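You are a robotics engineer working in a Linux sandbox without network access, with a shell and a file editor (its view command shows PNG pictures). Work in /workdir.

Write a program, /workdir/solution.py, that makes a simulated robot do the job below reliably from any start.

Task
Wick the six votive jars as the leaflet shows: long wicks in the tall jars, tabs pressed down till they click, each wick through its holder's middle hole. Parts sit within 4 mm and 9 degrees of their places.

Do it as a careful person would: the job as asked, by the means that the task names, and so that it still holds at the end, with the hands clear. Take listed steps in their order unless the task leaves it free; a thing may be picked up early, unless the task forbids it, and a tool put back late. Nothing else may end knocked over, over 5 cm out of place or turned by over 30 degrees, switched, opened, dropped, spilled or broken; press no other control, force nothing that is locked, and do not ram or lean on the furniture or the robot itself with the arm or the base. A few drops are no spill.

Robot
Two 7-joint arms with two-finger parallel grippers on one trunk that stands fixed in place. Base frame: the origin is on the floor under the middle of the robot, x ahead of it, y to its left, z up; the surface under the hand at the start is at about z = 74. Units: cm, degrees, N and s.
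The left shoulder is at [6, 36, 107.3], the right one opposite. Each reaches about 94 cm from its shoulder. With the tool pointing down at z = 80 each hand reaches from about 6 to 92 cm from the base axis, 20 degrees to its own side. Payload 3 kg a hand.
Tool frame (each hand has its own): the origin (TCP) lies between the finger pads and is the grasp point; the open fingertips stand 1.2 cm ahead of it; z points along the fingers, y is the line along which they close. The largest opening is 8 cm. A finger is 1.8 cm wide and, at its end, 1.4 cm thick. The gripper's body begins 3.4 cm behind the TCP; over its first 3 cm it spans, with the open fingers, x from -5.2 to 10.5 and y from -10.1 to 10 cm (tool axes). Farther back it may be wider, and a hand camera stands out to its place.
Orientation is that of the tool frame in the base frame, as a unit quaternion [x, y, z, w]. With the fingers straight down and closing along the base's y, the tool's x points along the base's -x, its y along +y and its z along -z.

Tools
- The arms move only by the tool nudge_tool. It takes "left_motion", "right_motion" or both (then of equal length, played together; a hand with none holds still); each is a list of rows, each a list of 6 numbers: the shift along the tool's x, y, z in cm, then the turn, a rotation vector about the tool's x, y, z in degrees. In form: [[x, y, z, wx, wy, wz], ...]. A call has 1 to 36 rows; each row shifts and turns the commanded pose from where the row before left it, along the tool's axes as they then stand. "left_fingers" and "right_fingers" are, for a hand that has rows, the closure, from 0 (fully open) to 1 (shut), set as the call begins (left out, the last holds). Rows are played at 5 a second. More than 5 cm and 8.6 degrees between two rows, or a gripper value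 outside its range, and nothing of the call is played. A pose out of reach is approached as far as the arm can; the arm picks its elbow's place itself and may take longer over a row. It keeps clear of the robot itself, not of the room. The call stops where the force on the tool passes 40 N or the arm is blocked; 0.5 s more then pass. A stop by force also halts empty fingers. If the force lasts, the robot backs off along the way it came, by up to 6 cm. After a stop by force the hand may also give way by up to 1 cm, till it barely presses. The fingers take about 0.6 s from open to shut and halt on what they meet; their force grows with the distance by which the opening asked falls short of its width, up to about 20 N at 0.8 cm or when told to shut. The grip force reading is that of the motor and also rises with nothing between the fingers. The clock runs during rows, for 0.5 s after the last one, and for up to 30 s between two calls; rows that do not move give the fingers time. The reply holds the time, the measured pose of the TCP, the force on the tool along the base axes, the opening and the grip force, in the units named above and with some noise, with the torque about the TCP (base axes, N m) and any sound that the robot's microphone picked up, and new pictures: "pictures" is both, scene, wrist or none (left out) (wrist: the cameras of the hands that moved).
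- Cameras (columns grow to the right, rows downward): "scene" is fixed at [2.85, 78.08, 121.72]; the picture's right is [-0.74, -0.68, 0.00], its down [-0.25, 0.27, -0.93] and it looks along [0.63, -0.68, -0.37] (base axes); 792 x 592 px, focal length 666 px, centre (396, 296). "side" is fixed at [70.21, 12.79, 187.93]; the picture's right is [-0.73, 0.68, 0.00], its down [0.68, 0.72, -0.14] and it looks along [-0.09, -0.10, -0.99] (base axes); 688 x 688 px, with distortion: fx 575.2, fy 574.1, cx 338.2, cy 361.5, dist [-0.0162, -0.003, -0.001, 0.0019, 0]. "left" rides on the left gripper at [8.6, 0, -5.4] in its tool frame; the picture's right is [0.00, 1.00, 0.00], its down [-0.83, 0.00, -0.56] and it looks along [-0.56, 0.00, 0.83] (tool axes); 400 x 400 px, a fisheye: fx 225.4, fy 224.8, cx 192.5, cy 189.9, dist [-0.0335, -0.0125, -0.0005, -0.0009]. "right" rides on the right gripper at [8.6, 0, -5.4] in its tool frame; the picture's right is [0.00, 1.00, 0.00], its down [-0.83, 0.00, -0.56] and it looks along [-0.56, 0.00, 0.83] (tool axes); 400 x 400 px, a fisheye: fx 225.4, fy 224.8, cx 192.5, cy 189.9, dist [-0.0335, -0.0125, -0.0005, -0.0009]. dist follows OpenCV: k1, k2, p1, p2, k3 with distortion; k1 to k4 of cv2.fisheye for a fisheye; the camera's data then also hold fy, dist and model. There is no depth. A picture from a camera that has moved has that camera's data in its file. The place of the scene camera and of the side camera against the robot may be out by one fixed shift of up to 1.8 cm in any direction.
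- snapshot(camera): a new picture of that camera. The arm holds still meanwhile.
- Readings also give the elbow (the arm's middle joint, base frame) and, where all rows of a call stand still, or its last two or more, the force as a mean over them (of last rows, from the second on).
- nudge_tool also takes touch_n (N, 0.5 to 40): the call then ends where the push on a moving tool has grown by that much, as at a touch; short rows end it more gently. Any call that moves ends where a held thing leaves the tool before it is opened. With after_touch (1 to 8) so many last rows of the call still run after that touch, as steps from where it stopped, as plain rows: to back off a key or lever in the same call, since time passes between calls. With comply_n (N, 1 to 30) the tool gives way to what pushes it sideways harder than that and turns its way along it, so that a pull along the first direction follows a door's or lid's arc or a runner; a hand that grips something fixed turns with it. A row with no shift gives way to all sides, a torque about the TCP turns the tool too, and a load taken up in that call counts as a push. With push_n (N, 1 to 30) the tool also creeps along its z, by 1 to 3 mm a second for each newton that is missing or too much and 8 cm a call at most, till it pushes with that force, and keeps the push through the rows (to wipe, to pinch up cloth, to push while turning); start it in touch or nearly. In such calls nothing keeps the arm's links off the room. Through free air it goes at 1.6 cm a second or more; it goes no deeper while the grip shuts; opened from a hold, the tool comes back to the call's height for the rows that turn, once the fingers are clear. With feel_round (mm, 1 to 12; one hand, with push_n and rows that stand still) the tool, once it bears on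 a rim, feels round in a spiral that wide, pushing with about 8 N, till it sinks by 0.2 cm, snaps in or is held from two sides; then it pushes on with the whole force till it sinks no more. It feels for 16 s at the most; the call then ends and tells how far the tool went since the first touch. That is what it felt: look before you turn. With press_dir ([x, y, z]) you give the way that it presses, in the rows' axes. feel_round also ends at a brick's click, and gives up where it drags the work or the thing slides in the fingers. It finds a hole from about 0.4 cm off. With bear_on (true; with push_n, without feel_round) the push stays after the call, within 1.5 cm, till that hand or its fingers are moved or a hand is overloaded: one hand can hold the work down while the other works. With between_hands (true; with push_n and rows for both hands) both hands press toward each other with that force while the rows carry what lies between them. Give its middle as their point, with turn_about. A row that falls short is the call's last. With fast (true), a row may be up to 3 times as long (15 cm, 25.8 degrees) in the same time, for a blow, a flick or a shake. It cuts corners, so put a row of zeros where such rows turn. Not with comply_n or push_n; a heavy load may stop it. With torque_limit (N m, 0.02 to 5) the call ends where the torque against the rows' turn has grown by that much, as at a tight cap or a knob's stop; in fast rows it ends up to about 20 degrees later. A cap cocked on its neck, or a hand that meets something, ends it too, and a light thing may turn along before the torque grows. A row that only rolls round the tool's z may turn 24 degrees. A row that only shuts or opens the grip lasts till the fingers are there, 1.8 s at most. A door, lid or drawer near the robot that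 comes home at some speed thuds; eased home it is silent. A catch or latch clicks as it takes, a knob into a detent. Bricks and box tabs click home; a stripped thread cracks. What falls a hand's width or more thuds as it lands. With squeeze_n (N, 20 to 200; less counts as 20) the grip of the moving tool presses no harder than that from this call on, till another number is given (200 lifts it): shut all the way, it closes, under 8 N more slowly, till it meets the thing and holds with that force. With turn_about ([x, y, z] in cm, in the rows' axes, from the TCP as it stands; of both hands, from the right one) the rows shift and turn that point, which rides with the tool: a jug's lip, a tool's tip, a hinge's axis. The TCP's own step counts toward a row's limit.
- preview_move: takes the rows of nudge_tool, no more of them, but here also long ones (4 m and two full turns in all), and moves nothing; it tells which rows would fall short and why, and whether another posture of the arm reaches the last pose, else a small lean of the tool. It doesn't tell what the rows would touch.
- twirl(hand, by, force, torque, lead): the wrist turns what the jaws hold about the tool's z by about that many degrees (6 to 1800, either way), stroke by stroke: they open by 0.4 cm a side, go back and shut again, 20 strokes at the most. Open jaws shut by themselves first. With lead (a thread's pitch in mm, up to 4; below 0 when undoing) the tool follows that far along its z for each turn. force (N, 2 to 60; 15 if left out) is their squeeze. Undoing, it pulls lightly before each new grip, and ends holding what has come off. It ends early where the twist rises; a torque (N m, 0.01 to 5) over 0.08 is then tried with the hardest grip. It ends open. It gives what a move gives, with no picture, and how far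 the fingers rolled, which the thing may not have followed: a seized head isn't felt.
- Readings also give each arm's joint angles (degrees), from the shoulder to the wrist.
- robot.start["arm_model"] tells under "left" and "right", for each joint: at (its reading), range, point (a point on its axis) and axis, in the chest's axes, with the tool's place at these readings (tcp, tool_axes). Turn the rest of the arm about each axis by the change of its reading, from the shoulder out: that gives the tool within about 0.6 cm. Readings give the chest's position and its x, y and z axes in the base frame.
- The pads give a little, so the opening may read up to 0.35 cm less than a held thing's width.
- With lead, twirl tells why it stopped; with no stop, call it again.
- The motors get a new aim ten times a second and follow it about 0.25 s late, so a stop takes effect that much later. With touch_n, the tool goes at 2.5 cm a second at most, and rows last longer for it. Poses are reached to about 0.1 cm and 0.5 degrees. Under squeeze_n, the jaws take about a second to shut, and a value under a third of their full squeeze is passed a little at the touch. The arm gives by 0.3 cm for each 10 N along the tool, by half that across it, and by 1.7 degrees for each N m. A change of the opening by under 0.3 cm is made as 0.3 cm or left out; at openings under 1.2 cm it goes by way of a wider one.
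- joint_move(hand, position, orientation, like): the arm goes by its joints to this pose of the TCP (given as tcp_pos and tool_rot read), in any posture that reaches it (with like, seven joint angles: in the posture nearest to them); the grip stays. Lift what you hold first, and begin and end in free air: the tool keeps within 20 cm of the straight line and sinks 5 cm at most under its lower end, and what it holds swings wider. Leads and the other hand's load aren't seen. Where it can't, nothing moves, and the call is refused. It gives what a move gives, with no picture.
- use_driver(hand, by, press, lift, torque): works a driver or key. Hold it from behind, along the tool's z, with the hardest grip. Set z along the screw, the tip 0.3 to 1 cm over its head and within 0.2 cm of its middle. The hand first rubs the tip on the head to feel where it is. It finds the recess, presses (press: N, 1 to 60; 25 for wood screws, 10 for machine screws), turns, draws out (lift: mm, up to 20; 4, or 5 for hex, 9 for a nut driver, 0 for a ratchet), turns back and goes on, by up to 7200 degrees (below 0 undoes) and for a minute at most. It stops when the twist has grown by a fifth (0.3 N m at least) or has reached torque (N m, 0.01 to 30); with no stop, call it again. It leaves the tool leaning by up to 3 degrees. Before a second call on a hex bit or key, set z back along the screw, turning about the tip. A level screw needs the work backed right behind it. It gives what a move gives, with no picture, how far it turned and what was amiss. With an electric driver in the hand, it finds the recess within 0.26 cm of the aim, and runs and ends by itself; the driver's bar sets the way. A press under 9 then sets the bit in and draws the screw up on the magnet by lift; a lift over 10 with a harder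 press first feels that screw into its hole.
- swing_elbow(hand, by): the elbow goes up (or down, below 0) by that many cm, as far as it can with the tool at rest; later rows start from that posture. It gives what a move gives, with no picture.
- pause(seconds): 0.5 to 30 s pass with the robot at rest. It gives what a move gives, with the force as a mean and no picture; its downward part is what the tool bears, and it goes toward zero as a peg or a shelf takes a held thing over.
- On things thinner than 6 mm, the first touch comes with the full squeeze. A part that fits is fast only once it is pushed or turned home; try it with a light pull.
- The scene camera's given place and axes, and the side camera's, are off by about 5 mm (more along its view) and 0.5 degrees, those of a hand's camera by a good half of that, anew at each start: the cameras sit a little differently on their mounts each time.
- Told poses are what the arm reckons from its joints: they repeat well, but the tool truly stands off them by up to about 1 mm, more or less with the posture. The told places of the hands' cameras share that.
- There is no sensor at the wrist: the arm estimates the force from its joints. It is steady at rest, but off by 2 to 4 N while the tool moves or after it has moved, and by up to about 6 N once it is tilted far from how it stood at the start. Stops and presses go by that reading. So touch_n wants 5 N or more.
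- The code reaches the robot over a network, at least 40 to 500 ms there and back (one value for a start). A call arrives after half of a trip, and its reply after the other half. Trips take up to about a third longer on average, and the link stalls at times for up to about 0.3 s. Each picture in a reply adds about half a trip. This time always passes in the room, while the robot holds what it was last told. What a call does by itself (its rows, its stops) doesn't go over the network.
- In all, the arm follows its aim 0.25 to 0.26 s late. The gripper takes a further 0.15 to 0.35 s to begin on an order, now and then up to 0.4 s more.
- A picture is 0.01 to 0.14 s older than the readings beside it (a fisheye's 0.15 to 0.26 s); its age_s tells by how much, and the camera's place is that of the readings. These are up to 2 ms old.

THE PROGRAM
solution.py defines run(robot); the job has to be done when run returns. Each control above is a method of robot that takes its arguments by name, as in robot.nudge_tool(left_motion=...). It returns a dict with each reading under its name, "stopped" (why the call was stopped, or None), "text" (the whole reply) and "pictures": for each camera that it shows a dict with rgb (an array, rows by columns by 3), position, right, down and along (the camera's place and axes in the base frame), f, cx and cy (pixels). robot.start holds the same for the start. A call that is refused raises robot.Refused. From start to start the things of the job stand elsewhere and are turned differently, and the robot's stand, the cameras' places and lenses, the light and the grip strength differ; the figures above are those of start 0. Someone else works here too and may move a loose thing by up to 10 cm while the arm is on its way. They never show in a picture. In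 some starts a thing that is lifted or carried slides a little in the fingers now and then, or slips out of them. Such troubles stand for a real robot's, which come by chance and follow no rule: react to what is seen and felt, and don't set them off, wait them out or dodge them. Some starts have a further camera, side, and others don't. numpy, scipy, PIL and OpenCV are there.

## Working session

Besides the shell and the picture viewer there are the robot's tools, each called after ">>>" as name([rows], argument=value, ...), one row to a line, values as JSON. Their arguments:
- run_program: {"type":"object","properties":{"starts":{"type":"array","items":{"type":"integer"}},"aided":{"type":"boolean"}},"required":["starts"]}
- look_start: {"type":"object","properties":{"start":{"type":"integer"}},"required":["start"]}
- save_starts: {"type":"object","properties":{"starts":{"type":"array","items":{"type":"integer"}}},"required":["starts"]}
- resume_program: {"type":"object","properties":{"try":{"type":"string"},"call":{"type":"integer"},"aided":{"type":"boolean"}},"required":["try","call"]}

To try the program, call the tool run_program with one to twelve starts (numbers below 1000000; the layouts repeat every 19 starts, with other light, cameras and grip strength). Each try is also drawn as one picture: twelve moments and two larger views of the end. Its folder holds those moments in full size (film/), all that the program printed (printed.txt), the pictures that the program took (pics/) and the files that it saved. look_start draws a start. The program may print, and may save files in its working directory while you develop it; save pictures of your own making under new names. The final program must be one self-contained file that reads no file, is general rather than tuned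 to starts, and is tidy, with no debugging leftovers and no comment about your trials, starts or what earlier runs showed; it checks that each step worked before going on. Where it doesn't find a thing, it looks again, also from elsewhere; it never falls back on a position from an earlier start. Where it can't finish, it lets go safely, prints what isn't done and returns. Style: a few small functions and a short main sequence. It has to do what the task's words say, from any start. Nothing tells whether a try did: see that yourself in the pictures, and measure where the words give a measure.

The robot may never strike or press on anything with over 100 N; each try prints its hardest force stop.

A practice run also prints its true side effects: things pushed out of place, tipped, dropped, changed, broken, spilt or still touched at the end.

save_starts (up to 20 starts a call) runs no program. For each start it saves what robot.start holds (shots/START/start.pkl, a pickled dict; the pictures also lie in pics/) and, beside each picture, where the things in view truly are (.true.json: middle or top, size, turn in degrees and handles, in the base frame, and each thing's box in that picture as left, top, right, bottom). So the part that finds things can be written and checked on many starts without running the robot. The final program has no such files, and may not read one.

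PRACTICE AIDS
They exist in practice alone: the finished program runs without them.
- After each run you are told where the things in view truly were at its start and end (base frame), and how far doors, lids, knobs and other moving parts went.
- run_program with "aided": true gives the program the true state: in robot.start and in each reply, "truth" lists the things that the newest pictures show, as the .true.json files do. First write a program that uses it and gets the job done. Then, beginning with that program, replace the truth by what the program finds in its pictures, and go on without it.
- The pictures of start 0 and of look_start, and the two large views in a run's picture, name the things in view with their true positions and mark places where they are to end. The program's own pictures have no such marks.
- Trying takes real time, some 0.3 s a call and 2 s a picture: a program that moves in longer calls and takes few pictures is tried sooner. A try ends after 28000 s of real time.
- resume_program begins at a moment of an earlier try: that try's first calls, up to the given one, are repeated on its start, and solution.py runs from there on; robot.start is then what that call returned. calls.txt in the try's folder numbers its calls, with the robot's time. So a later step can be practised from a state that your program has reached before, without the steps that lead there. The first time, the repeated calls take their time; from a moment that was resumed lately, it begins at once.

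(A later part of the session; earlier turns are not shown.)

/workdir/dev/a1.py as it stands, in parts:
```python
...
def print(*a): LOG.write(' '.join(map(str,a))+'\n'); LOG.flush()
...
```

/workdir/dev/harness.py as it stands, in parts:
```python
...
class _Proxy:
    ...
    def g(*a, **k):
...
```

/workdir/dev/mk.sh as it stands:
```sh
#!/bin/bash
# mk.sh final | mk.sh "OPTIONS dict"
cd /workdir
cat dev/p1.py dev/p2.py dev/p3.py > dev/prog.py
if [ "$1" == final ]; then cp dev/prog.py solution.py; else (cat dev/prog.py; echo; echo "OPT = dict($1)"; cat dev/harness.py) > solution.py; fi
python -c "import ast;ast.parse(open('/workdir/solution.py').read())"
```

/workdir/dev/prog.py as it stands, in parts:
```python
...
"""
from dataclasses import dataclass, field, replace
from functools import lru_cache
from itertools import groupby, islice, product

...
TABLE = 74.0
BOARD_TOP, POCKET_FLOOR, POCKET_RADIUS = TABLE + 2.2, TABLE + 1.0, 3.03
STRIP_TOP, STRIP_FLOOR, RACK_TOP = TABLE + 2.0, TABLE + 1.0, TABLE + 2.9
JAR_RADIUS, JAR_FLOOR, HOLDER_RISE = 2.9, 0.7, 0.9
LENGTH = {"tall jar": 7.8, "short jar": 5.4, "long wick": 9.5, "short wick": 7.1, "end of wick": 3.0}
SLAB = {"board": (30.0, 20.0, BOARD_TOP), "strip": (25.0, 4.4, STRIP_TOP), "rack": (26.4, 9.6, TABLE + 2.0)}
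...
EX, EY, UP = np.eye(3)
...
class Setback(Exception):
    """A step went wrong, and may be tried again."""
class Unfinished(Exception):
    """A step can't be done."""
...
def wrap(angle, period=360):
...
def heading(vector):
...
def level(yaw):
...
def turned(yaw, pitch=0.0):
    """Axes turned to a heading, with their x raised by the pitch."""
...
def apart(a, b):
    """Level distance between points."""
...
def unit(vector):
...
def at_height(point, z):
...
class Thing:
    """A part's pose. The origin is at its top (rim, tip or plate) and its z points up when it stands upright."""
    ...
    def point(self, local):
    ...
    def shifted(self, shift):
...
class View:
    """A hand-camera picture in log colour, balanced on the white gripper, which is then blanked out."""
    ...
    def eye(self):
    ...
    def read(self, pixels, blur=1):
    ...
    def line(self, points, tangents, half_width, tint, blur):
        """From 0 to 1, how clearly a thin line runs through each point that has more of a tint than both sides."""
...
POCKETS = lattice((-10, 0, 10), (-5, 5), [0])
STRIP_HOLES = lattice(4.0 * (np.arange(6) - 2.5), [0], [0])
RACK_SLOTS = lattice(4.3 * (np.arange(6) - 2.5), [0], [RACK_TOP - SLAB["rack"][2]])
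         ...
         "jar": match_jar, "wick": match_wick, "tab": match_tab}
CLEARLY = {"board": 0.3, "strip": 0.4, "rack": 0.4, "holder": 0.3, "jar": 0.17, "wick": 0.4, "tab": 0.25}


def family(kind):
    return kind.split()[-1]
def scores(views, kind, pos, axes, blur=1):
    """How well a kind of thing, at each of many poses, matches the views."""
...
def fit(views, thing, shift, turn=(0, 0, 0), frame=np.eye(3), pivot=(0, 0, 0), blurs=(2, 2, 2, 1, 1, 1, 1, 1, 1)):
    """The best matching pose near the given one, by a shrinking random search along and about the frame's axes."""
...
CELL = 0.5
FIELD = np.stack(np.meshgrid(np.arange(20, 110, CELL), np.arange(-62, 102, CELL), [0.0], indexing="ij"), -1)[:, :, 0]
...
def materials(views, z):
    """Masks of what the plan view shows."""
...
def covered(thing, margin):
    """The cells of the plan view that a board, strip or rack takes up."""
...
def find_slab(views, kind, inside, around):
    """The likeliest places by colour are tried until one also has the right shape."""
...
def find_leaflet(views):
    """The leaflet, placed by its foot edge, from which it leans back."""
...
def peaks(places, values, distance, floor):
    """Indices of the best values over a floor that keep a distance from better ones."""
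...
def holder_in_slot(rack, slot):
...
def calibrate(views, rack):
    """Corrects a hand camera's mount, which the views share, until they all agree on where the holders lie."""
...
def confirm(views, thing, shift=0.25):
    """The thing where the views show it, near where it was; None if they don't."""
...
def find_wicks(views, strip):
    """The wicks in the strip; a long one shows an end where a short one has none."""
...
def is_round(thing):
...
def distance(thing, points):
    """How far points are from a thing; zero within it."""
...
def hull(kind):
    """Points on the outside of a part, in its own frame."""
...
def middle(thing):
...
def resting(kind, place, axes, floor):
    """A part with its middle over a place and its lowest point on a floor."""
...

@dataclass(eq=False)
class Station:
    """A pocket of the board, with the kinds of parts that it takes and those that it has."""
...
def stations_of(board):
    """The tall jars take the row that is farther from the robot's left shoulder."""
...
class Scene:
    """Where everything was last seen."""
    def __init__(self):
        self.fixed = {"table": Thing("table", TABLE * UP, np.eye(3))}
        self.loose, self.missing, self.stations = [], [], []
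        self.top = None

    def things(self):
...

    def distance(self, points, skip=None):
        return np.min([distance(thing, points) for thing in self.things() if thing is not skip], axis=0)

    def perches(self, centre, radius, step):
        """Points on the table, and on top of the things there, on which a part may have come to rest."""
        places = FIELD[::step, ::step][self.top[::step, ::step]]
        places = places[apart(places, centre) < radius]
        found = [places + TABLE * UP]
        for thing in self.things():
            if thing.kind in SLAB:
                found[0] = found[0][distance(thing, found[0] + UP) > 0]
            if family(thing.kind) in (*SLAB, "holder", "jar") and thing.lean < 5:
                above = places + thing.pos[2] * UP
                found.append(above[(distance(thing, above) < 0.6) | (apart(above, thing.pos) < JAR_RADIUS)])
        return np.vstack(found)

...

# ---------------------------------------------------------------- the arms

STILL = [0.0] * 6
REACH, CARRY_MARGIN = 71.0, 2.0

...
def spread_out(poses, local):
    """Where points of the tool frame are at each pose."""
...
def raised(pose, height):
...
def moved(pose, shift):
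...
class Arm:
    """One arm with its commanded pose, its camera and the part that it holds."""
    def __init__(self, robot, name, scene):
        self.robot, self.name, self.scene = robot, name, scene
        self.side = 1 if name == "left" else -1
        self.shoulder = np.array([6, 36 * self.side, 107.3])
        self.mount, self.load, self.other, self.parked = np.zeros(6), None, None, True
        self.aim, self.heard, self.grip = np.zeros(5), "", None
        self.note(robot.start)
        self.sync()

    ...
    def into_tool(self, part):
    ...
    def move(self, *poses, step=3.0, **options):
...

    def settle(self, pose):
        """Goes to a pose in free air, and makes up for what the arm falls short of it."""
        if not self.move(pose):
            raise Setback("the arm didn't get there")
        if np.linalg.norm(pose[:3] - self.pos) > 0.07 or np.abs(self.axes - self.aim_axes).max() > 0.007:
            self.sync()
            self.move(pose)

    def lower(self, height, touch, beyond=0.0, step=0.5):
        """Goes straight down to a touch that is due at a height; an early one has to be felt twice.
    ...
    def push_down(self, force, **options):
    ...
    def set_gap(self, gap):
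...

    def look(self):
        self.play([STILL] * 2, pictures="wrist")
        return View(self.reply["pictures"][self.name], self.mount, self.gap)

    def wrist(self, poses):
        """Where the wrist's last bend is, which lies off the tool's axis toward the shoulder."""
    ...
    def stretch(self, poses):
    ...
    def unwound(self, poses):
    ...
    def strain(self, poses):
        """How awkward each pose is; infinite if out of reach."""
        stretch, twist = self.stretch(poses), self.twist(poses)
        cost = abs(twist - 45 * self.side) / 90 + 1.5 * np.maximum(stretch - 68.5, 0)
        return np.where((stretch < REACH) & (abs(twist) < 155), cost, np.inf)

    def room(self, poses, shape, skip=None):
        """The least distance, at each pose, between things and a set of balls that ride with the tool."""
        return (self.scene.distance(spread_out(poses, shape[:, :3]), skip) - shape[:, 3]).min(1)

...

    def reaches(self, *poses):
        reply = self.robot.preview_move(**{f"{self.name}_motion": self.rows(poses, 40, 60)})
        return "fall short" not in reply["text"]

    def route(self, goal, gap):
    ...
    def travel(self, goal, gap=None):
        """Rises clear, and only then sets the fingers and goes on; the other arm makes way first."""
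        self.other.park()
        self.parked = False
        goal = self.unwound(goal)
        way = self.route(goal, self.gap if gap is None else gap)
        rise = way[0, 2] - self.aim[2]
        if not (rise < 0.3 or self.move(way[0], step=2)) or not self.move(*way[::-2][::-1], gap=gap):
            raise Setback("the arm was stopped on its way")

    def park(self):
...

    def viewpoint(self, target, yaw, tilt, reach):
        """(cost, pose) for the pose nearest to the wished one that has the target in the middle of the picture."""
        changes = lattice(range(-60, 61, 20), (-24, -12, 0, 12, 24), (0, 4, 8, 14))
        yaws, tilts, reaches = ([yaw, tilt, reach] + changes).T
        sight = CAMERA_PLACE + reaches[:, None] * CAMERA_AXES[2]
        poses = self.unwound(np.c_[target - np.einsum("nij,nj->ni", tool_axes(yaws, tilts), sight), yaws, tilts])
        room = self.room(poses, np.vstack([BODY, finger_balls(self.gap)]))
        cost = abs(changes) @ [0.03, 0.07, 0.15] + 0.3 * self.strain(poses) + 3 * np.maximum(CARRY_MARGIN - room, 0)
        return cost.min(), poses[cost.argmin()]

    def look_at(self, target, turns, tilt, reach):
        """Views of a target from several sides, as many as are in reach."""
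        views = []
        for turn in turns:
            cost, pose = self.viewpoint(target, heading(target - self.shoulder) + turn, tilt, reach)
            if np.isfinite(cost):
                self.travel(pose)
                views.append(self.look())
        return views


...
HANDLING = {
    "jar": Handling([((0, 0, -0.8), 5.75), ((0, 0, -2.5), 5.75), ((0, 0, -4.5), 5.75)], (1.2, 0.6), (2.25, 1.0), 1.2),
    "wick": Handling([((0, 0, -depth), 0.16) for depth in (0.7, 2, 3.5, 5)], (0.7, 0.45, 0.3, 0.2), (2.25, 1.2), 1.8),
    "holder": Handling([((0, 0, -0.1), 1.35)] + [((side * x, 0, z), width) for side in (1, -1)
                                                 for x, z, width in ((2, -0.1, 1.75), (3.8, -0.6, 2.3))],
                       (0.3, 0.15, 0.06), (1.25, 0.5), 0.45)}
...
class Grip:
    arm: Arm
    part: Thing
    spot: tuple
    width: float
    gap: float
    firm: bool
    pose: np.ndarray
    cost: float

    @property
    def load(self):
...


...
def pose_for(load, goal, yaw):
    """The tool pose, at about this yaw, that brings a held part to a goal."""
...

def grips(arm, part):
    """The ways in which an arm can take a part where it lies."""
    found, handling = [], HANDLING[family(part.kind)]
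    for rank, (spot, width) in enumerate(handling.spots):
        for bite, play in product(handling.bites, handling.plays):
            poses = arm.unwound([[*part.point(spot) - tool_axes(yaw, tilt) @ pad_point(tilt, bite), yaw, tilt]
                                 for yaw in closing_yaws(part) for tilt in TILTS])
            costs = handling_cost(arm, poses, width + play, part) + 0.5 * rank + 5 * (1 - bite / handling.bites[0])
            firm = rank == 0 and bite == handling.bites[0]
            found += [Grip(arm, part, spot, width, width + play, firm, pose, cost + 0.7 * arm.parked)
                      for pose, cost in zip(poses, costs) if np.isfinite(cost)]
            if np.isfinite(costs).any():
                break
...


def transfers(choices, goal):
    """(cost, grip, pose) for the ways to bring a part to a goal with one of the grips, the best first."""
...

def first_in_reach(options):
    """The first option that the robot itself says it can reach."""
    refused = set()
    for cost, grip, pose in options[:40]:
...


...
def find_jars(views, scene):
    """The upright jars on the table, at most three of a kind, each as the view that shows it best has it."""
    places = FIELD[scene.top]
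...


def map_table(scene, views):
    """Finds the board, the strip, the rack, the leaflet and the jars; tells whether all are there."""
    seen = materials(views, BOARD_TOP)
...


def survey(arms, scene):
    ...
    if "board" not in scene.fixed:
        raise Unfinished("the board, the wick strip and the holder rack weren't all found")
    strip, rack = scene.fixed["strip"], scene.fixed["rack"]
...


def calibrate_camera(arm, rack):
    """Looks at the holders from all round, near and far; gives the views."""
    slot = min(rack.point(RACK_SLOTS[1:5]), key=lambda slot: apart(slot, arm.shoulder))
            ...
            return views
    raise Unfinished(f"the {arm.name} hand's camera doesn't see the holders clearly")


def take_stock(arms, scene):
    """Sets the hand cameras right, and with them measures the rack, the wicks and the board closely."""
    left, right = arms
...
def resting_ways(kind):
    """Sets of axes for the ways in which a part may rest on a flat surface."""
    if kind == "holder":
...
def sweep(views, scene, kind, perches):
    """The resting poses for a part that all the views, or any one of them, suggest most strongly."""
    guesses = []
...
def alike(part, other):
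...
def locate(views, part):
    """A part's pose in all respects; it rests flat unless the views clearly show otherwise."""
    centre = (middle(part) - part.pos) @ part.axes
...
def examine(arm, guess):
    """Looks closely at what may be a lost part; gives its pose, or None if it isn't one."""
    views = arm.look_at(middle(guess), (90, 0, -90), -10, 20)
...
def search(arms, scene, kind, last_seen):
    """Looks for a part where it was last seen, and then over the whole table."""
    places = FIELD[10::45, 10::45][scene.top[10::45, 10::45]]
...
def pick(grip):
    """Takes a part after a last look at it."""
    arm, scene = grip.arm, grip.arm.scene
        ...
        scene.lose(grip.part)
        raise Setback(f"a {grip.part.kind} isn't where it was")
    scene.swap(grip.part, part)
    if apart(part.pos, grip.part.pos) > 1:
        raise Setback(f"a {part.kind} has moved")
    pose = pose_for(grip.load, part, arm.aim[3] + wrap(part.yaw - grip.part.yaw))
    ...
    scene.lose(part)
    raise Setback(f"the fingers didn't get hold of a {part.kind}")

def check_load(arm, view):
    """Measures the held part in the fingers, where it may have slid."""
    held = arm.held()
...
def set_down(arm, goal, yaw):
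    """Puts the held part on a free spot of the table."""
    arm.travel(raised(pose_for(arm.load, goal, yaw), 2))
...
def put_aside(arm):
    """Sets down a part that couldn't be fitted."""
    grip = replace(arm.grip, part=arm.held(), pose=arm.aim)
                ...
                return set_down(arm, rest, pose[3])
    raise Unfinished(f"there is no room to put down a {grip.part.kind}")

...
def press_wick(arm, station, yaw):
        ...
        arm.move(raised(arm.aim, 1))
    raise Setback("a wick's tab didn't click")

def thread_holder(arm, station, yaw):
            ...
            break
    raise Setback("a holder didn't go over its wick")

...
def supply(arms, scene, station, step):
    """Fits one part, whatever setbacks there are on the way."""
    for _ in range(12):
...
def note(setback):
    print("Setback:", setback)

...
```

```bash
cd /workdir && cp -r dev /tmp/dev_009 && python - <<'E'
import re
p=open('dev/p1.py').read()
p=p.replace("from itertools import groupby, islice, product","from itertools import groupby, islice, product")
open('dev/p1.py','w').write(p)

p=open('dev/p2.py').read()
def sub(a,b):
    global p
    assert p.count(a)==1,(p.count(a),a)
    p=p.replace(a,b)
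sub('''        self.loose, self.missing, self.stations = [], [], []
        self.top = None
''','''        self.loose, self.missing, self.stations = [], [], []  # loose parts are listed in the order of taking
        self.top, self.setbacks = None, 0
''')
sub('''    def distance(self, points, skip=None):
        return np.min([distance(thing, points) for thing in self.things() if thing is not skip], axis=0)
''','''    def distance(self, points, *skip):
        return np.min([distance(thing, points) for thing in self.things() if thing not in skip], axis=0)
''')
a=p.index('    def perches(self'); b=p.index('# ---------------------------------------------------------------- the arms')
p=p[:a]+'''    def perches(self, centre, radius):
        """Points on the table, and on or in the things there, on which a part may have come to rest."""
        places = FIELD[self.top & (apart(FIELD, centre) < radius)]
        found = [places[self.distance(places + (TABLE + 1) * UP, *self.loose) > 0] + TABLE * UP,
                 self.fixed["board"].point(POCKETS + (POCKET_FLOOR - BOARD_TOP) * UP),
                 self.fixed["strip"].point(STRIP_HOLES + (STRIP_FLOOR - STRIP_TOP) * UP)]
        for thing in self.things():
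            if family(thing.kind) in (*SLAB, "holder", "jar") and thing.lean < 5:
                above = places + thing.pos[2] * UP
                found.append(above[(distance(thing, above) < 0.6) | (apart(above, thing.pos) < JAR_RADIUS)])
            if family(thing.kind) == "jar":
                inside = places + (thing.pos[2] - LENGTH[thing.kind] + JAR_FLOOR) * UP
                found.append(inside[apart(inside, thing.pos) < 2])
        found = np.vstack(found)
        return found[apart(found, centre) < radius]

    def is_free(self, part):
        """Whether a part could be there without cutting into anything else, and isn't a known one seen again."""
        core = middle(part) + 0.7 * (part.point(hull(part.kind)) - middle(part))
        slabs = [self.fixed[kind] for kind in SLAB]
        return (self.distance(core, *slabs) == 0).mean() < 0.1 and not any(
            alike(part, other, 1.6) for other in self.things() if family(other.kind) == family(part.kind))

    def free_spots(self, part):
        """Roomy places on the table for a part, those near it and near the board first."""
        inland = cv2.distanceTransform(self.top.astype(np.uint8), cv2.DIST_L2, 3)[::4, ::4].ravel() * CELL
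        places = FIELD[::4, ::4].reshape(-1, 3) + (TABLE + 1) * UP
        room = np.minimum(self.distance(places, self.fixed["table"], part), inland - 1.5)
        way = apart(places, self.fixed["board"].pos) + apart(places, part.pos)
        return places[peaks(places, np.where(room > 4.5, np.minimum(room, 10) - 0.15 * way, -99), 6, -98)[:30]]

    def swap(self, old, new):
        self.loose = [new if part is old else part for part in self.loose]

    def lose(self, part):
        self.loose.remove(part)
        self.missing.append(part)

    def move_board(self, board):
        """Notes where the board is now; what stands in it has gone along."""
        old, self.fixed["board"] = self.fixed["board"], board
        turn = board.axes @ old.axes.T
        for station in self.stations:
            station.parts = {step: replace(part, pos=board.pos + turn @ (part.pos - old.pos), axes=turn @ part.axes)
                             for step, part in station.parts.items()}


'''+p[b:]
sub('''@dataclass(eq=False)
class Station:''','''def alike(part, other, tolerance):
    """Whether two parts lie in about the same place, with their long axes along the same line."""
    axis = 2 if is_round(part) else 0
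    return (np.linalg.norm(middle(part) - middle(other)) < tolerance
            and abs(part.axes[:, axis] @ other.axes[:, axis]) > 0.96)


@dataclass(eq=False)
class Station:''')
sub("REACH, CARRY_MARGIN = 71.0, 2.0","REACH, CARRY_MARGIN = 69.8, 2.0")
sub('''        self.aim, self.heard, self.grip = np.zeros(5), "", None
''','''        self.aim, self.heard, self.grip, self.misses = np.zeros(5), "", None, []
''')
sub('''        if not self.move(pose):
            raise Setback("the arm didn't get there")
''','''        if not self.move(pose):
            self.miss(pose, "the arm didn't get there")
''')
sub('''    def settle(self, pose):''','''    def miss(self, pose, why):
        """Gives up a pose, and shuns those like it from now on."""
        self.misses.append(pose)
        raise Setback(why)

    def settle(self, pose):''')
sub('''        cost = abs(twist - 45 * self.side) / 90 + 1.5 * np.maximum(stretch - 68.5, 0)
        return np.where((stretch < REACH) & (abs(twist) < 155), cost, np.inf)
''','''        misses = sum((abs(poses - miss) < [3, 3, 6, 25, 9]).all(1) for miss in self.misses)
        cost = abs(twist - 45 * self.side) / 90 + np.maximum(stretch - 68, 0) + np.maximum(27 - stretch, 0) / 2
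        return np.where((stretch < REACH) & (abs(twist) < 155) & (misses < 2), cost + 2 * misses, np.inf)
''')
sub('''        return (self.scene.distance(spread_out(poses, shape[:, :3]), skip) - shape[:, 3]).min(1)''',
    '''        return (self.scene.distance(spread_out(poses, shape[:, :3]), skip) - shape[:, 3]).min(1)''')
sub('''    def reaches(self, *poses):
        reply = self.robot.preview_move(**{f"{self.name}_motion": self.rows(poses, 40, 60)})
        return "fall short" not in reply["text"]
''','''    def check_reach(self, *poses):
        """Asks the robot whether it can go through these poses."""
        def short(count):
            rows = self.rows(poses[:count], 40, 60)
            return "fall short" in self.robot.preview_move(**{f"{self.name}_motion": rows})["text"]

        self.other.park()
        if short(len(poses)):
            self.miss(poses[0] if short(1) else poses[-1], "a pose is out of reach")
''')
sub('''            raise Setback("the arm was stopped on its way")''','''            self.miss(goal, "the arm was stopped on its way")''')
sub('''def grips(arm, part):
    """The ways in which an arm can take a part where it lies."""
    found, handling = [], HANDLING[family(part.kind)]
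    for rank, (spot, width) in enumerate(handling.spots):
        for bite, play in product(handling.bites, handling.plays):
''','''def grips(arms, part, firm=False):
    """The ways in which a part can be taken where it lies; firm ones are those for fitting it."""
    found, handling = [], HANDLING[family(part.kind)]
    for arm, (rank, (spot, width)) in product(arms, enumerate(handling.spots[:1 if firm else None])):
        for bite, play in product(handling.bites[:1 if firm else None], handling.plays):
''')
sub('''            firm = rank == 0 and bite == handling.bites[0]
            found += [Grip(arm, part, spot, width, width + play, firm, pose, cost + 0.7 * arm.parked)
''','''            found += [Grip(arm, part, spot, width, width + play, pose, cost + 0.3 * arm.parked)
''')
sub("    firm: bool\n","")
p=p[:p.index("\n\ndef first_in_reach")]
open('dev/p2.py','w').write(p)
E
cat > dev/p3.py <<'E'


# ---------------------------------------------------------------- looking round

SURVEY = [[(68, 15, 0), (76, 35, -90), (68, 62, -90), (68, 52, 0), (52, 62, 0), (48, 30, 0), (68, -20, 0), (52, -20, 0)],
          [(50, -8, -60), (70, -10, 90), (72, 25, 70), (70, 58, 60), (45, 60, -60), (45, 20, 60)]]


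def find_jars(views, scene):
    """The upright jars on the table, at most three of a kind, each as the view that shows it best has it."""
    places = FIELD[scene.top]
    places = places[scene.distance(places + (TABLE + 1) * UP, scene.fixed["table"]) > 2]
    jars = []
    for view, kind in product(views, ("tall jar", "short jar")):
        pos = places[apart(places, view.eye) < 38] + (TABLE + LENGTH[kind]) * UP
        found = scores([view], kind, pos, np.broadcast_to(np.eye(3), (len(pos), 3, 3)), 2)
        jars += [fit([view], Thing(kind, pos[index], np.eye(3)), (0.3, 0.3, 0))
                 for index in peaks(pos, found, 5, 0.12)[:4]]
    kept = []
    for jar in sorted(jars, key=lambda jar: -jar.score):
        if sum(other.kind == jar.kind for other in kept) < 3 and all(apart(jar.pos, other.pos) > 5 for other in kept):
            kept.append(jar)
    return [jar for jar in kept if jar.score > 0.3]


def find_board(views):
    wood = materials(views, BOARD_TOP)["wood"]
    return find_slab(views, "board", wood, ~wood)


def map_table(scene, views):
    """Finds the board, the strip, the rack, the leaflet and the jars; tells whether all are there."""
    seen, board = materials(views, BOARD_TOP), find_board(views)
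    strip = board and find_slab(views, "strip", seen["wood"] & ~covered(board, 1), seen["table"])
    rack = find_slab(views, "rack", 0.5 * seen["grey"] + seen["dark"], seen["table"])
    if not (board and strip and rack):
        return False
    scene.fixed.update(board=board, strip=strip, rack=rack, leaflet=find_leaflet(views))
    scene.top = materials(views, TABLE)["top"]
    scene.loose = sorted(find_jars(views, scene), key=lambda jar: apart(jar.pos, board.pos))
    return len(scene.loose) == 6


def survey(arms, scene):
    """Looks the table over from high up."""
    views = []
    for places in SURVEY:
        for x, y, yaw in places:
            with suppress(Setback):
                views.append(arms[0 if y > 0 else 1].look_from(np.array([x, y, 104, yaw, -20]), 8))
        if map_table(scene, views):
            break
    if "board" not in scene.fixed:
        raise Unfinished("the board, the wick strip and the holder rack weren't all found")
    strip, rack = scene.fixed["strip"], scene.fixed["rack"]
    scene.loose += [holder_in_slot(rack, slot) for slot in RACK_SLOTS]
    scene.loose += [Thing("long wick", at_height(hole, STRIP_FLOOR + LENGTH["long wick"]), np.eye(3))
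                    for hole in strip.point(STRIP_HOLES)]


def calibrate_camera(arm, rack):
    """Looks at the holders from all round, near and far; gives the views."""
    slot = min(rack.point(RACK_SLOTS[1:5]), key=lambda slot: apart(slot, arm.shoulder))
    views = []
    for turns in ((-90, 0, 90), (45, -45), (70, 20, -20, -70)):
        views += arm.look_at(slot, turns, 0, 16) + arm.look_at(slot, turns[-1:], -25, 26)
        if views and calibrate(views, rack):
            return views
    raise Unfinished(f"the {arm.name} hand's camera doesn't see the holders clearly")


def take_stock(arms, scene):
    """Sets the hand cameras right, and with them measures the rack, the wicks and the board closely."""
    left, right = arms
    scene.fixed["rack"] = rack = fit(calibrate_camera(right, scene.fixed["rack"]), scene.fixed["rack"], *CLOSELY)
    for turns, reach in (((-40, 40), 24), ((70, 0, -70), 21)):
        views = right.look_at(scene.fixed["strip"].pos + 4 * UP, turns, 0, reach)
        scene.fixed["strip"] = strip = fit(views, scene.fixed["strip"], *CLOSELY)
        wicks = find_wicks(views, strip)
        if sorted(wick.kind for wick in wicks) == 3 * ["long wick"] + 3 * ["short wick"]:
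            break
    small = wicks + [holder_in_slot(rack, slot) for slot in RACK_SLOTS]
    scene.loose = [part for part in scene.loose if family(part.kind) == "jar"]
    scene.loose += sorted(small, key=lambda part: -apart(part.pos, left.shoulder))
    calibrate_camera(left, rack)
    measure_board(left)
    scene.stations = stations_of(scene.fixed["board"])


def measure_board(arm):
    """Measures the board anew, also if it has been shifted; gives the views."""
    old = arm.scene.fixed["board"]
    views = arm.look_at(old.pos, (-45, 45), -25, 25)
    board = confirm(views, old) or find_board(views + arm.look_at(old.pos, (0,), -30, 36))
    if board:
        arm.scene.move_board(replace(board, axes=turned(old.yaw + wrap(board.yaw - old.yaw, 180))))
    return views


# ---------------------------------------------------------------- searching for a lost part

def resting_ways(kind):
    """Sets of axes for the ways in which a part may rest on a flat surface."""
    if kind == "holder":
        return [turned(np.arange(0, 180, 12.0), 0), turned(np.arange(0, 180, 12.0), 180)]
    return [np.eye(3)[None], turned(np.arange(0, 360, 12.0), 90 if family(kind) == "jar" else 86)]


def sweep(views, scene, kind, perches):
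    """The resting poses for a part that all the views, or any one of them, suggest most strongly."""
    guesses = []
    for attitudes in resting_ways(kind):
        pos = np.vstack([perches + resting(kind, np.zeros(3), axes, 0).pos for axes in attitudes])
        axes = np.repeat(attitudes, len(perches), axis=0)
        each = [scores([view], kind, pos, axes, 2) for view in views]
        for found in (np.mean(each, axis=0), *each):
            ranked = (Thing(kind, pos[index], axes[index]) for index in np.argsort(-found)[:400])
            fresh = (guess for guess in ranked if not any(alike(guess, other, 1.2) for other in guesses))
            for guess in islice(filter(scene.is_free, fresh), 4):
                guesses.append(guess)
    return guesses


def locate(views, part):
    """A part's pose in all respects; it rests flat unless the views clearly show otherwise."""
    centre = (middle(part) - part.pos) @ part.axes
    flat = fit(views, part, (0.3, 0.3, 0), (0, 0, 0 if is_round(part) and part.lean < 5 else 4), pivot=centre)
    free = fit(views, flat, (0.3, 0.3, 0.4), (5, 5, 0 if is_round(part) else 2), part.axes, centre, (2,) * 5 + (1,) * 6)
    return free if free.score > flat.score + 0.05 else flat


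def turned_over(part):
    flipped = replace(part, axes=part.axes * [1, -1, -1])
    return flipped.shifted(middle(part) - middle(flipped))


def likeliest(views, scene, guesses):
    parts = [part for part in (locate(views, guess) for guess in guesses) if scene.is_free(part)]
    return [parts[index] for index in peaks([*map(middle, parts)], np.array([part.score for part in parts]), 2, 0)]


def examine(arm, guess):
    """Looks closely at what may be a lost part; gives its pose, or None if it isn't one."""
    views = arm.look_at(middle(guess), (90, 0, -90), -10, 20)
    parts = likeliest(views, arm.scene, [guess, turned_over(guess)]) if views else []
    return parts[0] if parts and parts[0].score > SURELY[family(guess.kind)] else None


def nearest_arm(arms, target):
    return min(arms, key=lambda arm: arm.viewpoint(target, heading(target - arm.shoulder), -20, 28)[0] + arm.parked)


def search(arms, scene, lost):
    """Looks for a part where it was last seen, and then over the whole table."""
    places = FIELD[10::45, 10::45][scene.top[10::45, 10::45]]
    for place in [middle(lost), *sorted(places, key=lambda place: apart(place, lost.pos))]:
        target = at_height(place, BOARD_TOP)
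        arm = nearest_arm(arms, target)
        views = arm.look_at(target, (0,), -30, 28) + arm.look_at(target, (-60, 60), 0, 28)
        guesses = sweep(views, scene, lost.kind, scene.perches(target, 17)) if views else []
        for guess in likeliest(views, scene, guesses)[:2]:
            part = guess.score > 0.7 * SURELY[family(lost.kind)] and examine(arm, guess)
            if part:
                return scene.loose.insert(0, part)


# ---------------------------------------------------------------- handling

def pick(grip):
    """Takes a part after a last look at it."""
    arm, scene = grip.arm, grip.arm.scene
    part = confirm([arm.look_from(raised(grip.pose, 5), grip.gap)], grip.part)
    if not part:
        scene.lose(grip.part)
        arm.miss(grip.pose, f"a {grip.part.kind} isn't where it was")
    scene.swap(grip.part, part)
    if apart(part.pos, grip.part.pos) > 1:
        raise Setback(f"a {part.kind} has moved")
    pose = pose_for(grip.load, part, arm.aim[3] + wrap(part.yaw - grip.part.yaw))
    arm.settle(raised(pose, 2.5))
    if arm.lower(pose[2], 7) < 0.4:
        arm.set_gap(0)
        if 0.6 * grip.width - 0.03 < arm.gap < grip.width + 0.35:
            scene.loose.remove(part)
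            off_middle = arm.into_tool(part).point(grip.spot)[1]
            arm.load, arm.grip = arm.into_tool(part).shifted(-off_middle * EY), replace(grip, width=arm.gap)
            return
        arm.set_gap(grip.gap)
    scene.lose(part)
    arm.miss(grip.pose, f"the fingers didn't get hold of a {part.kind}")


def check_load(arm, view):
    """Measures the held part in the fingers, where it may have slid."""
    held = arm.held()
    if family(held.kind) == "wick":
        tab = Thing("tab", held.point([0, 0, -LENGTH[held.kind]]), held.axes)
        seen = fit([view], tab, (0.1, 0.4, 0), frame=view.axes.T)
        if seen.score > CLEARLY["tab"] and np.linalg.norm(seen.pos - tab.pos) > 0.2:
            arm.load = arm.into_tool(held.shifted(seen.pos - tab.pos))
    else:
        same = fit([view], held, (0.03, 0.03, 0.03), blurs=(1, 1))
        slid = fit([view], held, (0.3, 0.05, 0.3), (0, 3, 0), frame=arm.axes, pivot=arm.grip.spot)
        if slid.score > max(same.score + 0.12, CLEARLY[family(held.kind)]):
            arm.load = arm.into_tool(slid)


def release(arm, part):
    """Lets go, rises clear and notes where the part is seen then."""
    scene, arm.load = arm.scene, None
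    arm.set_gap(arm.grip.width + HANDLING[family(part.kind)].release)
    scene.loose.insert(0, part)
    seen = confirm([arm.look_from(raised(arm.aim, 5))], part)
    if not seen:
        scene.lose(part)
        raise Setback(f"a {part.kind} isn't where it was let go")
    scene.swap(part, seen)


def set_down(arm, rest, yaw):
    """Puts the held part on a free spot of the table."""
    check_load(arm, arm.look_from(raised(pose_for(arm.load, rest, yaw), 2)))
    pose = pose_for(arm.load, rest, arm.aim[3])
    arm.settle(raised(pose, 1))
    arm.lower(pose[2], 5, 0.5, 0.3)
    release(arm, rest)


def seat_jar(arm, station, yaw):
    """Lowers the held jar into its pocket, whose sloping edge guides it the last bit."""
    scene = arm.scene
    for _ in range(2):
        view = arm.look_from(raised(pose_for(arm.load, station.goal("jar", scene.fixed["board"]), yaw), 3))
        check_load(arm, view)
        board = confirm([view], scene.fixed["board"])
        if not board:
            raise Setback("the board isn't where it was")
        scene.move_board(board)
        pose = pose_for(arm.load, station.goal("jar", board), arm.aim[3])
        arm.settle(raised(pose, 1.9))
        if arm.lower(pose[2], 6, 0.6) < 1.1:
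            return release(arm, station.goal("jar", board))
    raise Setback("a jar didn't go into its pocket")


def press_wick(arm, station, yaw):
    """Presses the held wick's tab into the middle of the jar's floor until it clicks."""
    board = arm.scene.fixed["board"]
    height = LENGTH[station.kinds["jar"]] + 1
    view = arm.look_from(raised(pose_for(arm.load, station.goal("wick", board), yaw), height))
    check_load(arm, view)
    station.parts["jar"] = confirm([view], station.parts["jar"], 0.1) or station.parts["jar"]
    goal = station.goal("wick", board)
    pose, arm.heard = pose_for(arm.load, goal, arm.aim[3]), ""
    for offset in (0, 0.4, -0.4, 0.8, -0.8):
        arm.settle(moved(pose, offset * level(pose[3]) + 1.2 * UP))
        arm.lower(pose[2], 10, 1, 0.3)
        if "snap" not in arm.heard:
            arm.push_down(22)
        if "snap" in arm.heard:
            arm.load, station.parts["wick"] = None, goal
            arm.set_gap(HANDLING["wick"].release)
            return
        arm.move(raised(arm.aim, 1))
    raise Setback("a wick's tab didn't click")


def thread_holder(arm, station, yaw):
    """Sights the wick from two sides, and lowers the held holder over it onto the jar's rim."""
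    board = arm.scene.fixed["board"]
    for offset in (0, 0.25, -0.25):
        above = raised(pose_for(arm.load, station.goal("holder", board), yaw), 5)
        sides = arm.unwound([moved(above, side * level(yaw + 90)) for side in (3.5, -3.5, 7, -7, 0)])
        views = [arm.look_from(side) for side in sides[arm.stretch(sides) < max(REACH, arm.stretch(sides)[-1] + 0.1)][:2]]
        check_load(arm, views[-1])
        station.parts["wick"] = confirm(views, station.parts["wick"], 0.1) or station.parts["wick"]
        goal = station.goal("holder", board)
        pose = moved(pose_for(arm.load, goal, arm.aim[3]), offset * level(yaw))
        arm.settle(raised(pose, 3.6))
        if arm.lower(pose[2], 5, 0.5, 0.4) < 0.6:
            return release(arm, goal)
    raise Setback("a holder didn't go over its wick")


FITTING = {"jar": seat_jar, "wick": press_wick, "holder": thread_holder}


# ---------------------------------------------------------------- choosing the next move

def rests(scene, part):
    """Poses on free spots that may bring a part nearer to standing upright within reach, the most useful first."""
    spots, yaws = scene.free_spots(part), (0, 45, 90, 135, 180, 225, 270, 315)
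    if is_round(part):
        attitudes = [[np.eye(3)], turned(np.array(yaws), 90 if family(part.kind) == "jar" else 86)]
    else:
        attitudes = [turned(np.array(yaws), lean) for lean in (0, 70, 180)]
    for some in attitudes[:1 if part.lean < 45 else None]:
        yield from (resting(part.kind, spot, axes, TABLE) for spot in spots for axes in some)


def leads_on(arms, part, rest, goal):
    """Whether a part that is put down at a rest can be brought further from there."""
    scene, upright = arms[0].scene, rest.lean < 5
    scene.swap(part, rest)
    options = transfers(grips(arms, rest, upright), goal if upright else resting(rest.kind, middle(rest), np.eye(3), TABLE))
    scene.swap(rest, part)
    return options and (options[0][0] < EASY or not upright)


def halfway_moves(arms, scene, part, goal):
    choices = grips(arms, part)
    for rest in rests(scene, part) if choices else ():
        for _, grip, pose in transfers(choices, rest)[:1]:
            if rest.lean < part.lean - 6 or leads_on(arms, part, rest, goal):
                yield grip, pose, rest


def moves(arms, scene, goal):
    """(grip, tool pose, pose of the part) for the ways to get on: right a fallen part, fit one, or pass one on."""
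    parts = [part for part in scene.loose if part.kind == goal.kind]
    standing = [part for part in parts if part.lean < 6]
    direct = sorted(((cost + 0.5 * rank, grip, pose) for rank, part in enumerate(standing)
                     for cost, grip, pose in transfers(grips(arms, part, True), goal)[:1]), key=lambda option: option[0])
    for part in parts:
        if part not in standing:
            yield from halfway_moves(arms, scene, part, goal)
    yield from ((grip, pose, goal) for cost, grip, pose in direct if cost < EASY + 1)
    for part in standing[::-1]:
        yield from halfway_moves(arms, scene, part, goal)
    yield from ((grip, pose, goal) for _, grip, pose in direct)


def put_aside(arm):
    """Sets down a part that couldn't be fitted."""
    grip = replace(arm.grip, part=arm.held(), pose=arm.aim)
    for rest in rests(arm.scene, grip.part):
        for _, _, pose in transfers([grip], rest):
            return set_down(arm, rest, pose[3])
    raise Unfinished(f"there is no room to put down a {grip.part.kind}")


# ---------------------------------------------------------------- the job

def in_place(part, goal):
    turn = 0 if is_round(part) else abs(wrap(part.yaw - goal.yaw, 180))
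    return part.kind == goal.kind and np.linalg.norm(part.pos - goal.pos) < 0.45 and max(part.lean, turn) < 6


def note_progress(scene, station, step):
    """Counts a loose jar or holder that is seen in its place as fitted; a wick counts only by its click."""
    goal = station.goal(step, scene.fixed["board"])
    for part in scene.loose:
        if step != "wick" and in_place(part, goal):
            scene.loose.remove(part)
            station.parts[step] = part
            break
    return step in station.parts


def recover(arms, scene):
    """After a setback: frees the hands, and finds again what is lost."""
    for arm in arms:
        if arm.load:
            put_aside(arm)
            measure_board(arms[0])
    while scene.missing:
        search(arms, scene, scene.missing.pop())


def supply(arms, scene, station, step):
    """Fits one part, whatever setbacks there are on the way."""
    for _ in range(12):
        try:
            recover(arms, scene)
            if note_progress(scene, station, step):
                return
            goal = station.goal(step, scene.fixed["board"])
            grip, pose, rest = next(moves(arms, scene, goal), [None] * 3)
            if not grip:
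                break
            grip.arm.check_reach(grip.pose, pose)
            pick(grip)
            if rest is goal:
                FITTING[step](grip.arm, station, pose[3])
            else:
                set_down(grip.arm, rest, pose[3])
        except Setback as setback:
            note(setback)
            scene.setbacks += 1
            if scene.setbacks > MOST_SETBACKS:
                raise Unfinished("too much has gone wrong") from None


def note(setback):
    print("Setback:", setback)


def inspect(arms, scene):
    """Looks the board over, and takes back each holder that isn't seen in its place."""
    views = measure_board(arms[0])
    for station in scene.stations:
        if "holder" in station.parts:
            holder = confirm(views, station.parts["holder"], 0.1)
            if not (holder and in_place(holder, station.goal("holder", scene.fixed["board"]))):
                scene.missing.append(station.parts.pop("holder"))


def assemble(arms, scene):
    """Goes through the leaflet's steps, and once more for whatever is left."""
    for _ in range(2):
        for done, step in enumerate(FITTING):
            for station in scene.stations:
                if len(station.parts) == done:
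                    supply(arms, scene, station, step)
        inspect(arms, scene)
        if all("holder" in station.parts for station in scene.stations):
            return


def withdraw(arms):
    """Sets down what is still held, and takes the hands away."""
    for arm in sorted(arms, key=lambda arm: arm.parked):
        with suppress(Setback, Unfinished):
            if arm.load:
                put_aside(arm)
        with suppress(Setback):
            arm.park()


def run(robot):
    scene = Scene()
    arms = left, right = Arm(robot, "left", scene), Arm(robot, "right", scene)
    left.other, right.other = right, left
    try:
        survey(arms, scene)
        take_stock(arms, scene)
        assemble(arms, scene)
    except (Setback, Unfinished) as trouble:
        print("Stopped:", trouble)
    withdraw(arms)
    left_over = [kind for station in scene.stations for step, kind in station.kinds.items() if step not in station.parts]
    print("All six jars are wicked." if scene.stations and not left_over else f"Not fitted: {left_over or 'any part'}")
E
python - <<'E'
p=open('/workdir/dev/p1.py').read()
p=p.replace("from dataclasses import","from contextlib import suppress\nfrom dataclasses import")
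p=p.replace('''"tab": 0.25}
''','''"tab": 0.25}
SURELY = {"holder": 0.35, "jar": 0.35, "wick": 0.45}
CLOSELY = (0.3, 0.3, 0), (0, 0, 1)
''')
open('/workdir/dev/p1.py','w').write(p)
p=open('/workdir/dev/p2.py').read()
def sub(a,b):
    global p
    assert p.count(a)==1,(p.count(a),a)
    p=p.replace(a,b)
sub('''    def look(self):
        self.play([STILL] * 2, pictures="wrist")
        return View(self.reply["pictures"][self.name], self.mount, self.gap)

''','')
sub('''    def viewpoint(self''','''    def look_from(self, pose, gap=None):
        self.travel(pose, gap)
        self.play([STILL] * 2, pictures="wrist")
        return View(self.reply["pictures"][self.name], self.mount, self.gap)

    def viewpoint(self''')
sub('''            if np.isfinite(cost):
                self.travel(pose)
                views.append(self.look())
''','''            with suppress(Setback):
                views += [self.look_from(pose)] if cost < np.inf else []
''')
sub("REACH, CARRY_MARGIN = 69.8, 2.0","REACH, CARRY_MARGIN, EASY, MOST_SETBACKS = 69.8, 2.0, 6.0, 30")
open('/workdir/dev/p2.py','w').write(p)
E
cat > dev/fake.py <<'E'
"""kinematic fake: planning test on all layouts"""
import sys,pickle,json,glob,time; sys.path.insert(0,'/workdir/dev')
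import prog as P, numpy as np
from scipy.spatial.transform import Rotation as R
np.set_printoptions(precision=1,suppress=True,linewidth=200)
MAPS=pickle.load(open('/tmp/maps.pkl','rb'))
class Fake:
    Refused=RuntimeError
    def __init__(s,start):
        s.start=start; s.pos={n:np.array(start[n+'_tcp_pos']) for n in('left','right')}; s.ax={n:R.from_quat(start[n+'_tool_rot']).as_matrix() for n in s.pos}
        s.gap={n:8. for n in s.pos}; s.calls=0; s.rows=0; s.warn=[]; s.arms={}
    def run(s,n,rows):
        pos,ax,short=s.pos[n].copy(),s.ax[n].copy(),False; arm=s.arms[n]
        for r in rows:
            pos=pos+ax@r[:3]; ax=ax@R.from_rotvec(r[3:],degrees=True).as_matrix()
            pose=np.r_[pos,P.heading(ax[:,1])-90,np.degrees(np.arctan2(-ax[2,0],-ax[2,2]))][None]
            st=arm.stretch(pose)[0]
            if st>70.5 or st<22.5: short=(round(st,1),pose[0])
        return pos,ax,short
    def preview_move(s,**k):
        n=[n for n in s.pos if n+'_motion' in k][0]; s.calls+=1
        assert len(k[n+'_motion'])<=36
        return {'text':''}
    def nudge_tool(s,**k):
        n=[n for n in s.pos if n+'_motion' in k][0]; s.calls+=1; s.rows+=len(k[n+'_motion'])
        for r in k[n+'_motion']: assert np.linalg.norm(r[:3])<=5 and np.linalg.norm(r[3:])<=8.6,r
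        s.pos[n],s.ax[n],short=s.run(n,k[n+'_motion'])
        if short: s.warn.append((n,short))
        if n+'_fingers' in k: s.gap[n]=8*(1-k[n+'_fingers']) or s.width
        d={'stopped':None,'text':'','heard':'snap','pictures':{'left':None,'right':None}}
        for m in s.pos: d.update({m+'_tcp_pos':s.pos[m],m+'_tool_rot':R.from_matrix(s.ax[m]).as_quat(),m+'_gripper_width':s.gap[m]})
        return d
def truth(s):
    T={}
    for f in glob.glob(f'/workdir/shots/{s}/pics/*.true.json'):
        for t in json.load(open(f))['things']: T[(t['name'],tuple(t['centre']))]=t
    return list(T.values())
def build(s):
    T=truth(s); sc=P.Scene(); g=lambda n:[t for t in T if n in t['name']]
    b=g('board')[0]; board=P.Thing('board',P.at_height(b['centre'],76.2),P.turned(b['yaw']))
    H=np.array([t['centre'] for t in g('holder')]); rack=P.Thing('rack',P.at_height(H.mean(0),76),P.turned(g('holder')[0]['yaw']+90))
    W=np.array(sorted((t['centre'] for t in g('long')),key=lambda c:-c[1])); u=P.unit(W[-1]-W[0]); u[2]=0
    strip=P.Thing('strip',P.at_height(W[0]+10*u,76),P.turned(P.heading(u)))
    if s in MAPS: leaf=P.Thing(*MAPS[s][0]['leaflet']); sc.top=MAPS[s][1]
    else:
        leaf=P.Thing('leaflet',board.pos+[31,0,11.1],P.turned(0,60)); d=P.FIELD-board.pos; sc.top=(abs(d[...,0]-15)<35)&(abs(d[...,1])<65)
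    sc.fixed.update(board=board,rack=rack,strip=strip,leaflet=leaf)
    jars=[P.Thing(k,P.at_height(t['centre'],74+P.LENGTH[k]),np.eye(3)) for k,n in(('tall jar','tall'),('short jar','short votive')) for t in g(n)]
    wicks=[P.Thing(k,P.at_height(W[0]+4*i*u,75+P.LENGTH[k]),np.eye(3)) for i in range(6) for k in ['long wick' if i<3 else 'short wick']]
    sc.loose=sorted(jars,key=lambda j:P.apart(j.pos,board.pos))+sorted(wicks+[P.holder_in_slot(rack,x) for x in P.RACK_SLOTS],key=lambda p:-P.apart(p.pos,[6,36]))
    sc.stations=P.stations_of(board)
    rb=Fake(pickle.load(open(f'/workdir/shots/{s}/start.pkl','rb')))
    arms=l,r=P.Arm(rb,'left',sc),P.Arm(rb,'right',sc); l.other,r.other=r,l; rb.arms={'left':l,'right':r}
    return rb,arms,sc
LOG=[]
P.View=lambda *a:None
P.confirm=lambda v,t,*a:t
P.check_load=lambda *a:None
_pick=P.pick
def pick(g):
    g.arm.robot.width=g.width; LOG.append(f"{g.arm.name[0].upper()}{g.pose[3]:.0f}"+(f"/{g.pose[4]:.0f}" if g.pose[4] else '')+(f"[{g.spot[0] or g.spot[2]}]" if g.spot!=P.HANDLING[P.family(g.part.kind)].spots[0][0] else '')); _pick(g)
P.pick=pick
for k,f in list(P.FITTING.items()):
    P.FITTING[k]=lambda a,st,y,f=f:(LOG.append(LOG.pop()+f">{y:.0f}"),f(a,st,y))
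_sd=P.set_down
def set_down(a,rest,y):
    LOG.append(f"DOWN{P.middle(rest)[:2]}l{rest.lean:.0f}t{P.pose_for(a.load,rest,y)[4]:.0f}"); _sd(a,rest,y)
    if rest.kind=='holder' and 45<rest.lean<90: a.scene.loose[0]=P.resting('holder',P.middle(rest),P.turned(rest.yaw),74)
P.set_down=set_down
P.note=lambda s:LOG.append(f"SB({s})")
if __name__=='__main__':
  for s in map(int,sys.argv[1:]) if sys.argv[1:] else range(19):
    rb,arms,sc=build(s); LOG.clear(); t=time.time()
    for p in P.SURVEY[0]+P.SURVEY[1]: arms[0 if p[1]>0 else 1].travel(np.array([*p[:2],104,p[2],-20]))
    P.assemble(arms,sc); P.withdraw(arms)
    print(s,'left',sum(3-len(st.parts) for st in sc.stations),f'{time.time()-t:.0f}s',' '.join(l for i,l in enumerate(LOG) if i>5 or '/' in l or '>' not in l),'WARN' if rb.warn else '',*rb.warn[:3])
E
dev/mk.sh final; timeout 550 python dev/fake.py
```

```text
0 left 0 18s R15>30 R15>30 R15>30 R0>45 R15>45 R15/10>45 R22>98 R22>98 R22>98 R22>98 R22>98 L22>-82 
1 left 0 20s L15/-10>45 L-30>-30 L-30>-30 L-30>-15 R15>60 R15>60 L-30>-15 R24>96 R24>96 R24>96 R24>96 R24>96 L24>-84 
2 left 0 20s L-45>-30 L-30>-15 L-30>-0 L-45>-30 L-45>-15 L-45>0 R8>7 L8>7 L8>7 L8>7 L8>7 L8>7 
3 left 0 13s L15/30>-0 R15/10>30 R30/20>45 L-30/20>-15 R15/10>45 R15/10>45 R15/30>45 R11>-9 L11>-9 L11>-9 R11>-9 L11>-9 L11>-9 
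4 left 0 13s L-0/10>-15 R15>30 R15>30 R15/30>45 R0>30 R15>45 R15/10>45 R18>-19 R18>-19 L18>-19 R18>-19 R18>-19 L18>-19 
5 left 0 14s L-45>-30 L-45>-30 L-30>-30 R15>60 R15>45 R15/10>45 R4>77 R4>77 R4>77 R4>77 R4>77 L4>-103 
6 left 0 15s L-45>-30 L-45>-30 L-45>-15 L-60>-45 L-45>-30 L-45>-15 L-1>-8 L-1>-8 L-1>-8 L-1>-8 L-1>-8 L-1>-8 
7 left 0 21s L-15/10>-30 R15>45 R15>30 R30>30 R15>45 R15>45 R15/10>30 R26>78 R26>78 R26>78 R26>78 R26>78 L26>-102 
8 left 0 24s L-45>-30 L-30>-15 L-30>0 R15>45 R15>45 L-45>-15 L-13>-2 L-13>-2 L-13>-2 L-13>-2 L-13>-2 L-13>-2 
9 left 0 15s L-30>-30 L-30>-15 L-30>-15 R15>60 L-30/10>-15 L-30/20>0 R27>107 R27>107 L27>-73 R27>107 L27>-73 L27>-73 
10 left 0 15s L30/10>-15 R15>45 R30>45 R30/10>30 R15>45 R15/10>45 R15 DOWN[70.  0.]l0t0 L-30>-30 R-20>87 R-20>87 L-20>-93 L-20>-93 L-20>-93 L-20>-93 
11 left 0 14s R15>30 R30/10>45 L-30>-15 R15>45 R15>45 R15/20>45 R-3>-4 L-3>-4 L-3>-4 L-3>-4 L-3>-4 L-3/10>-4 
12 left 0 20s R30>45 L-30>-15 L-15>-15 L-30/10>-15 L-30/20>0 L-30/20>-0 L-17>-85 L-17>-85 L-17>-85 L-17>-85 L-17>-85 L-17[2] DOWN[62. 46.]l0t0 L45>-85 
13 left 0 19s L15/10>-15 L30/10>-45 R15>45 R15/20>45 L-30/20>-15 R15/10>45 R15 DOWN[72.  4.]l0t0 L-30>-15 R15 DOWN[72.  4.]l0t0 L-30>-15 R12>96 L12>-84 L12>-84 L12>-84 L12>-84 L12/10>-84 
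14 left 0 15s R30>45 R30>45 L-30/10>-30 R15>60 R15>45 L-30/10>-15 L-17>-91 L-17>-91 L-17>-91 L-17>-91 L-17>-91 L-17/-20[-3.8] DOWN[66.  0.]l0t-20 L45>-91 
15 left 0 14s L30/10>0 R15/10>30 L-30/10>-15 L-30>-15 R15>30 R15/10>45 R15/30>45 R0/20>-1 L0>-1 L0>-1 R0>-1 R0/10>-1 L-0/10>-1 
16 left 0 14s L-45>-45 L-30>-30 L-30>-30 R15>60 R15>45 R15/10>45 R-9>93 R-9>93 R-9>93 R-9>93 R-9>93 L-9>-87 
17 left 0 14s L-45>-30 L-30>-15 L-30>-15 R15>45 R15>45 R15/10>45 R0>-1 L0>-1 L-0>-1 L0>-1 L-0>-1 L0/20>-1 
18 left 0 14s L15/10>-15 L15/38>-30 L-30>-15 L-15>-15 L-15>-15 L-30/10>-15 L-30>-15 L-30/10>-15 R3>93 L3>-87 L3>-87 L3>-87 L3>-87 L3[2] DOWN[58. 46.]l0t0 L0>-87 
```

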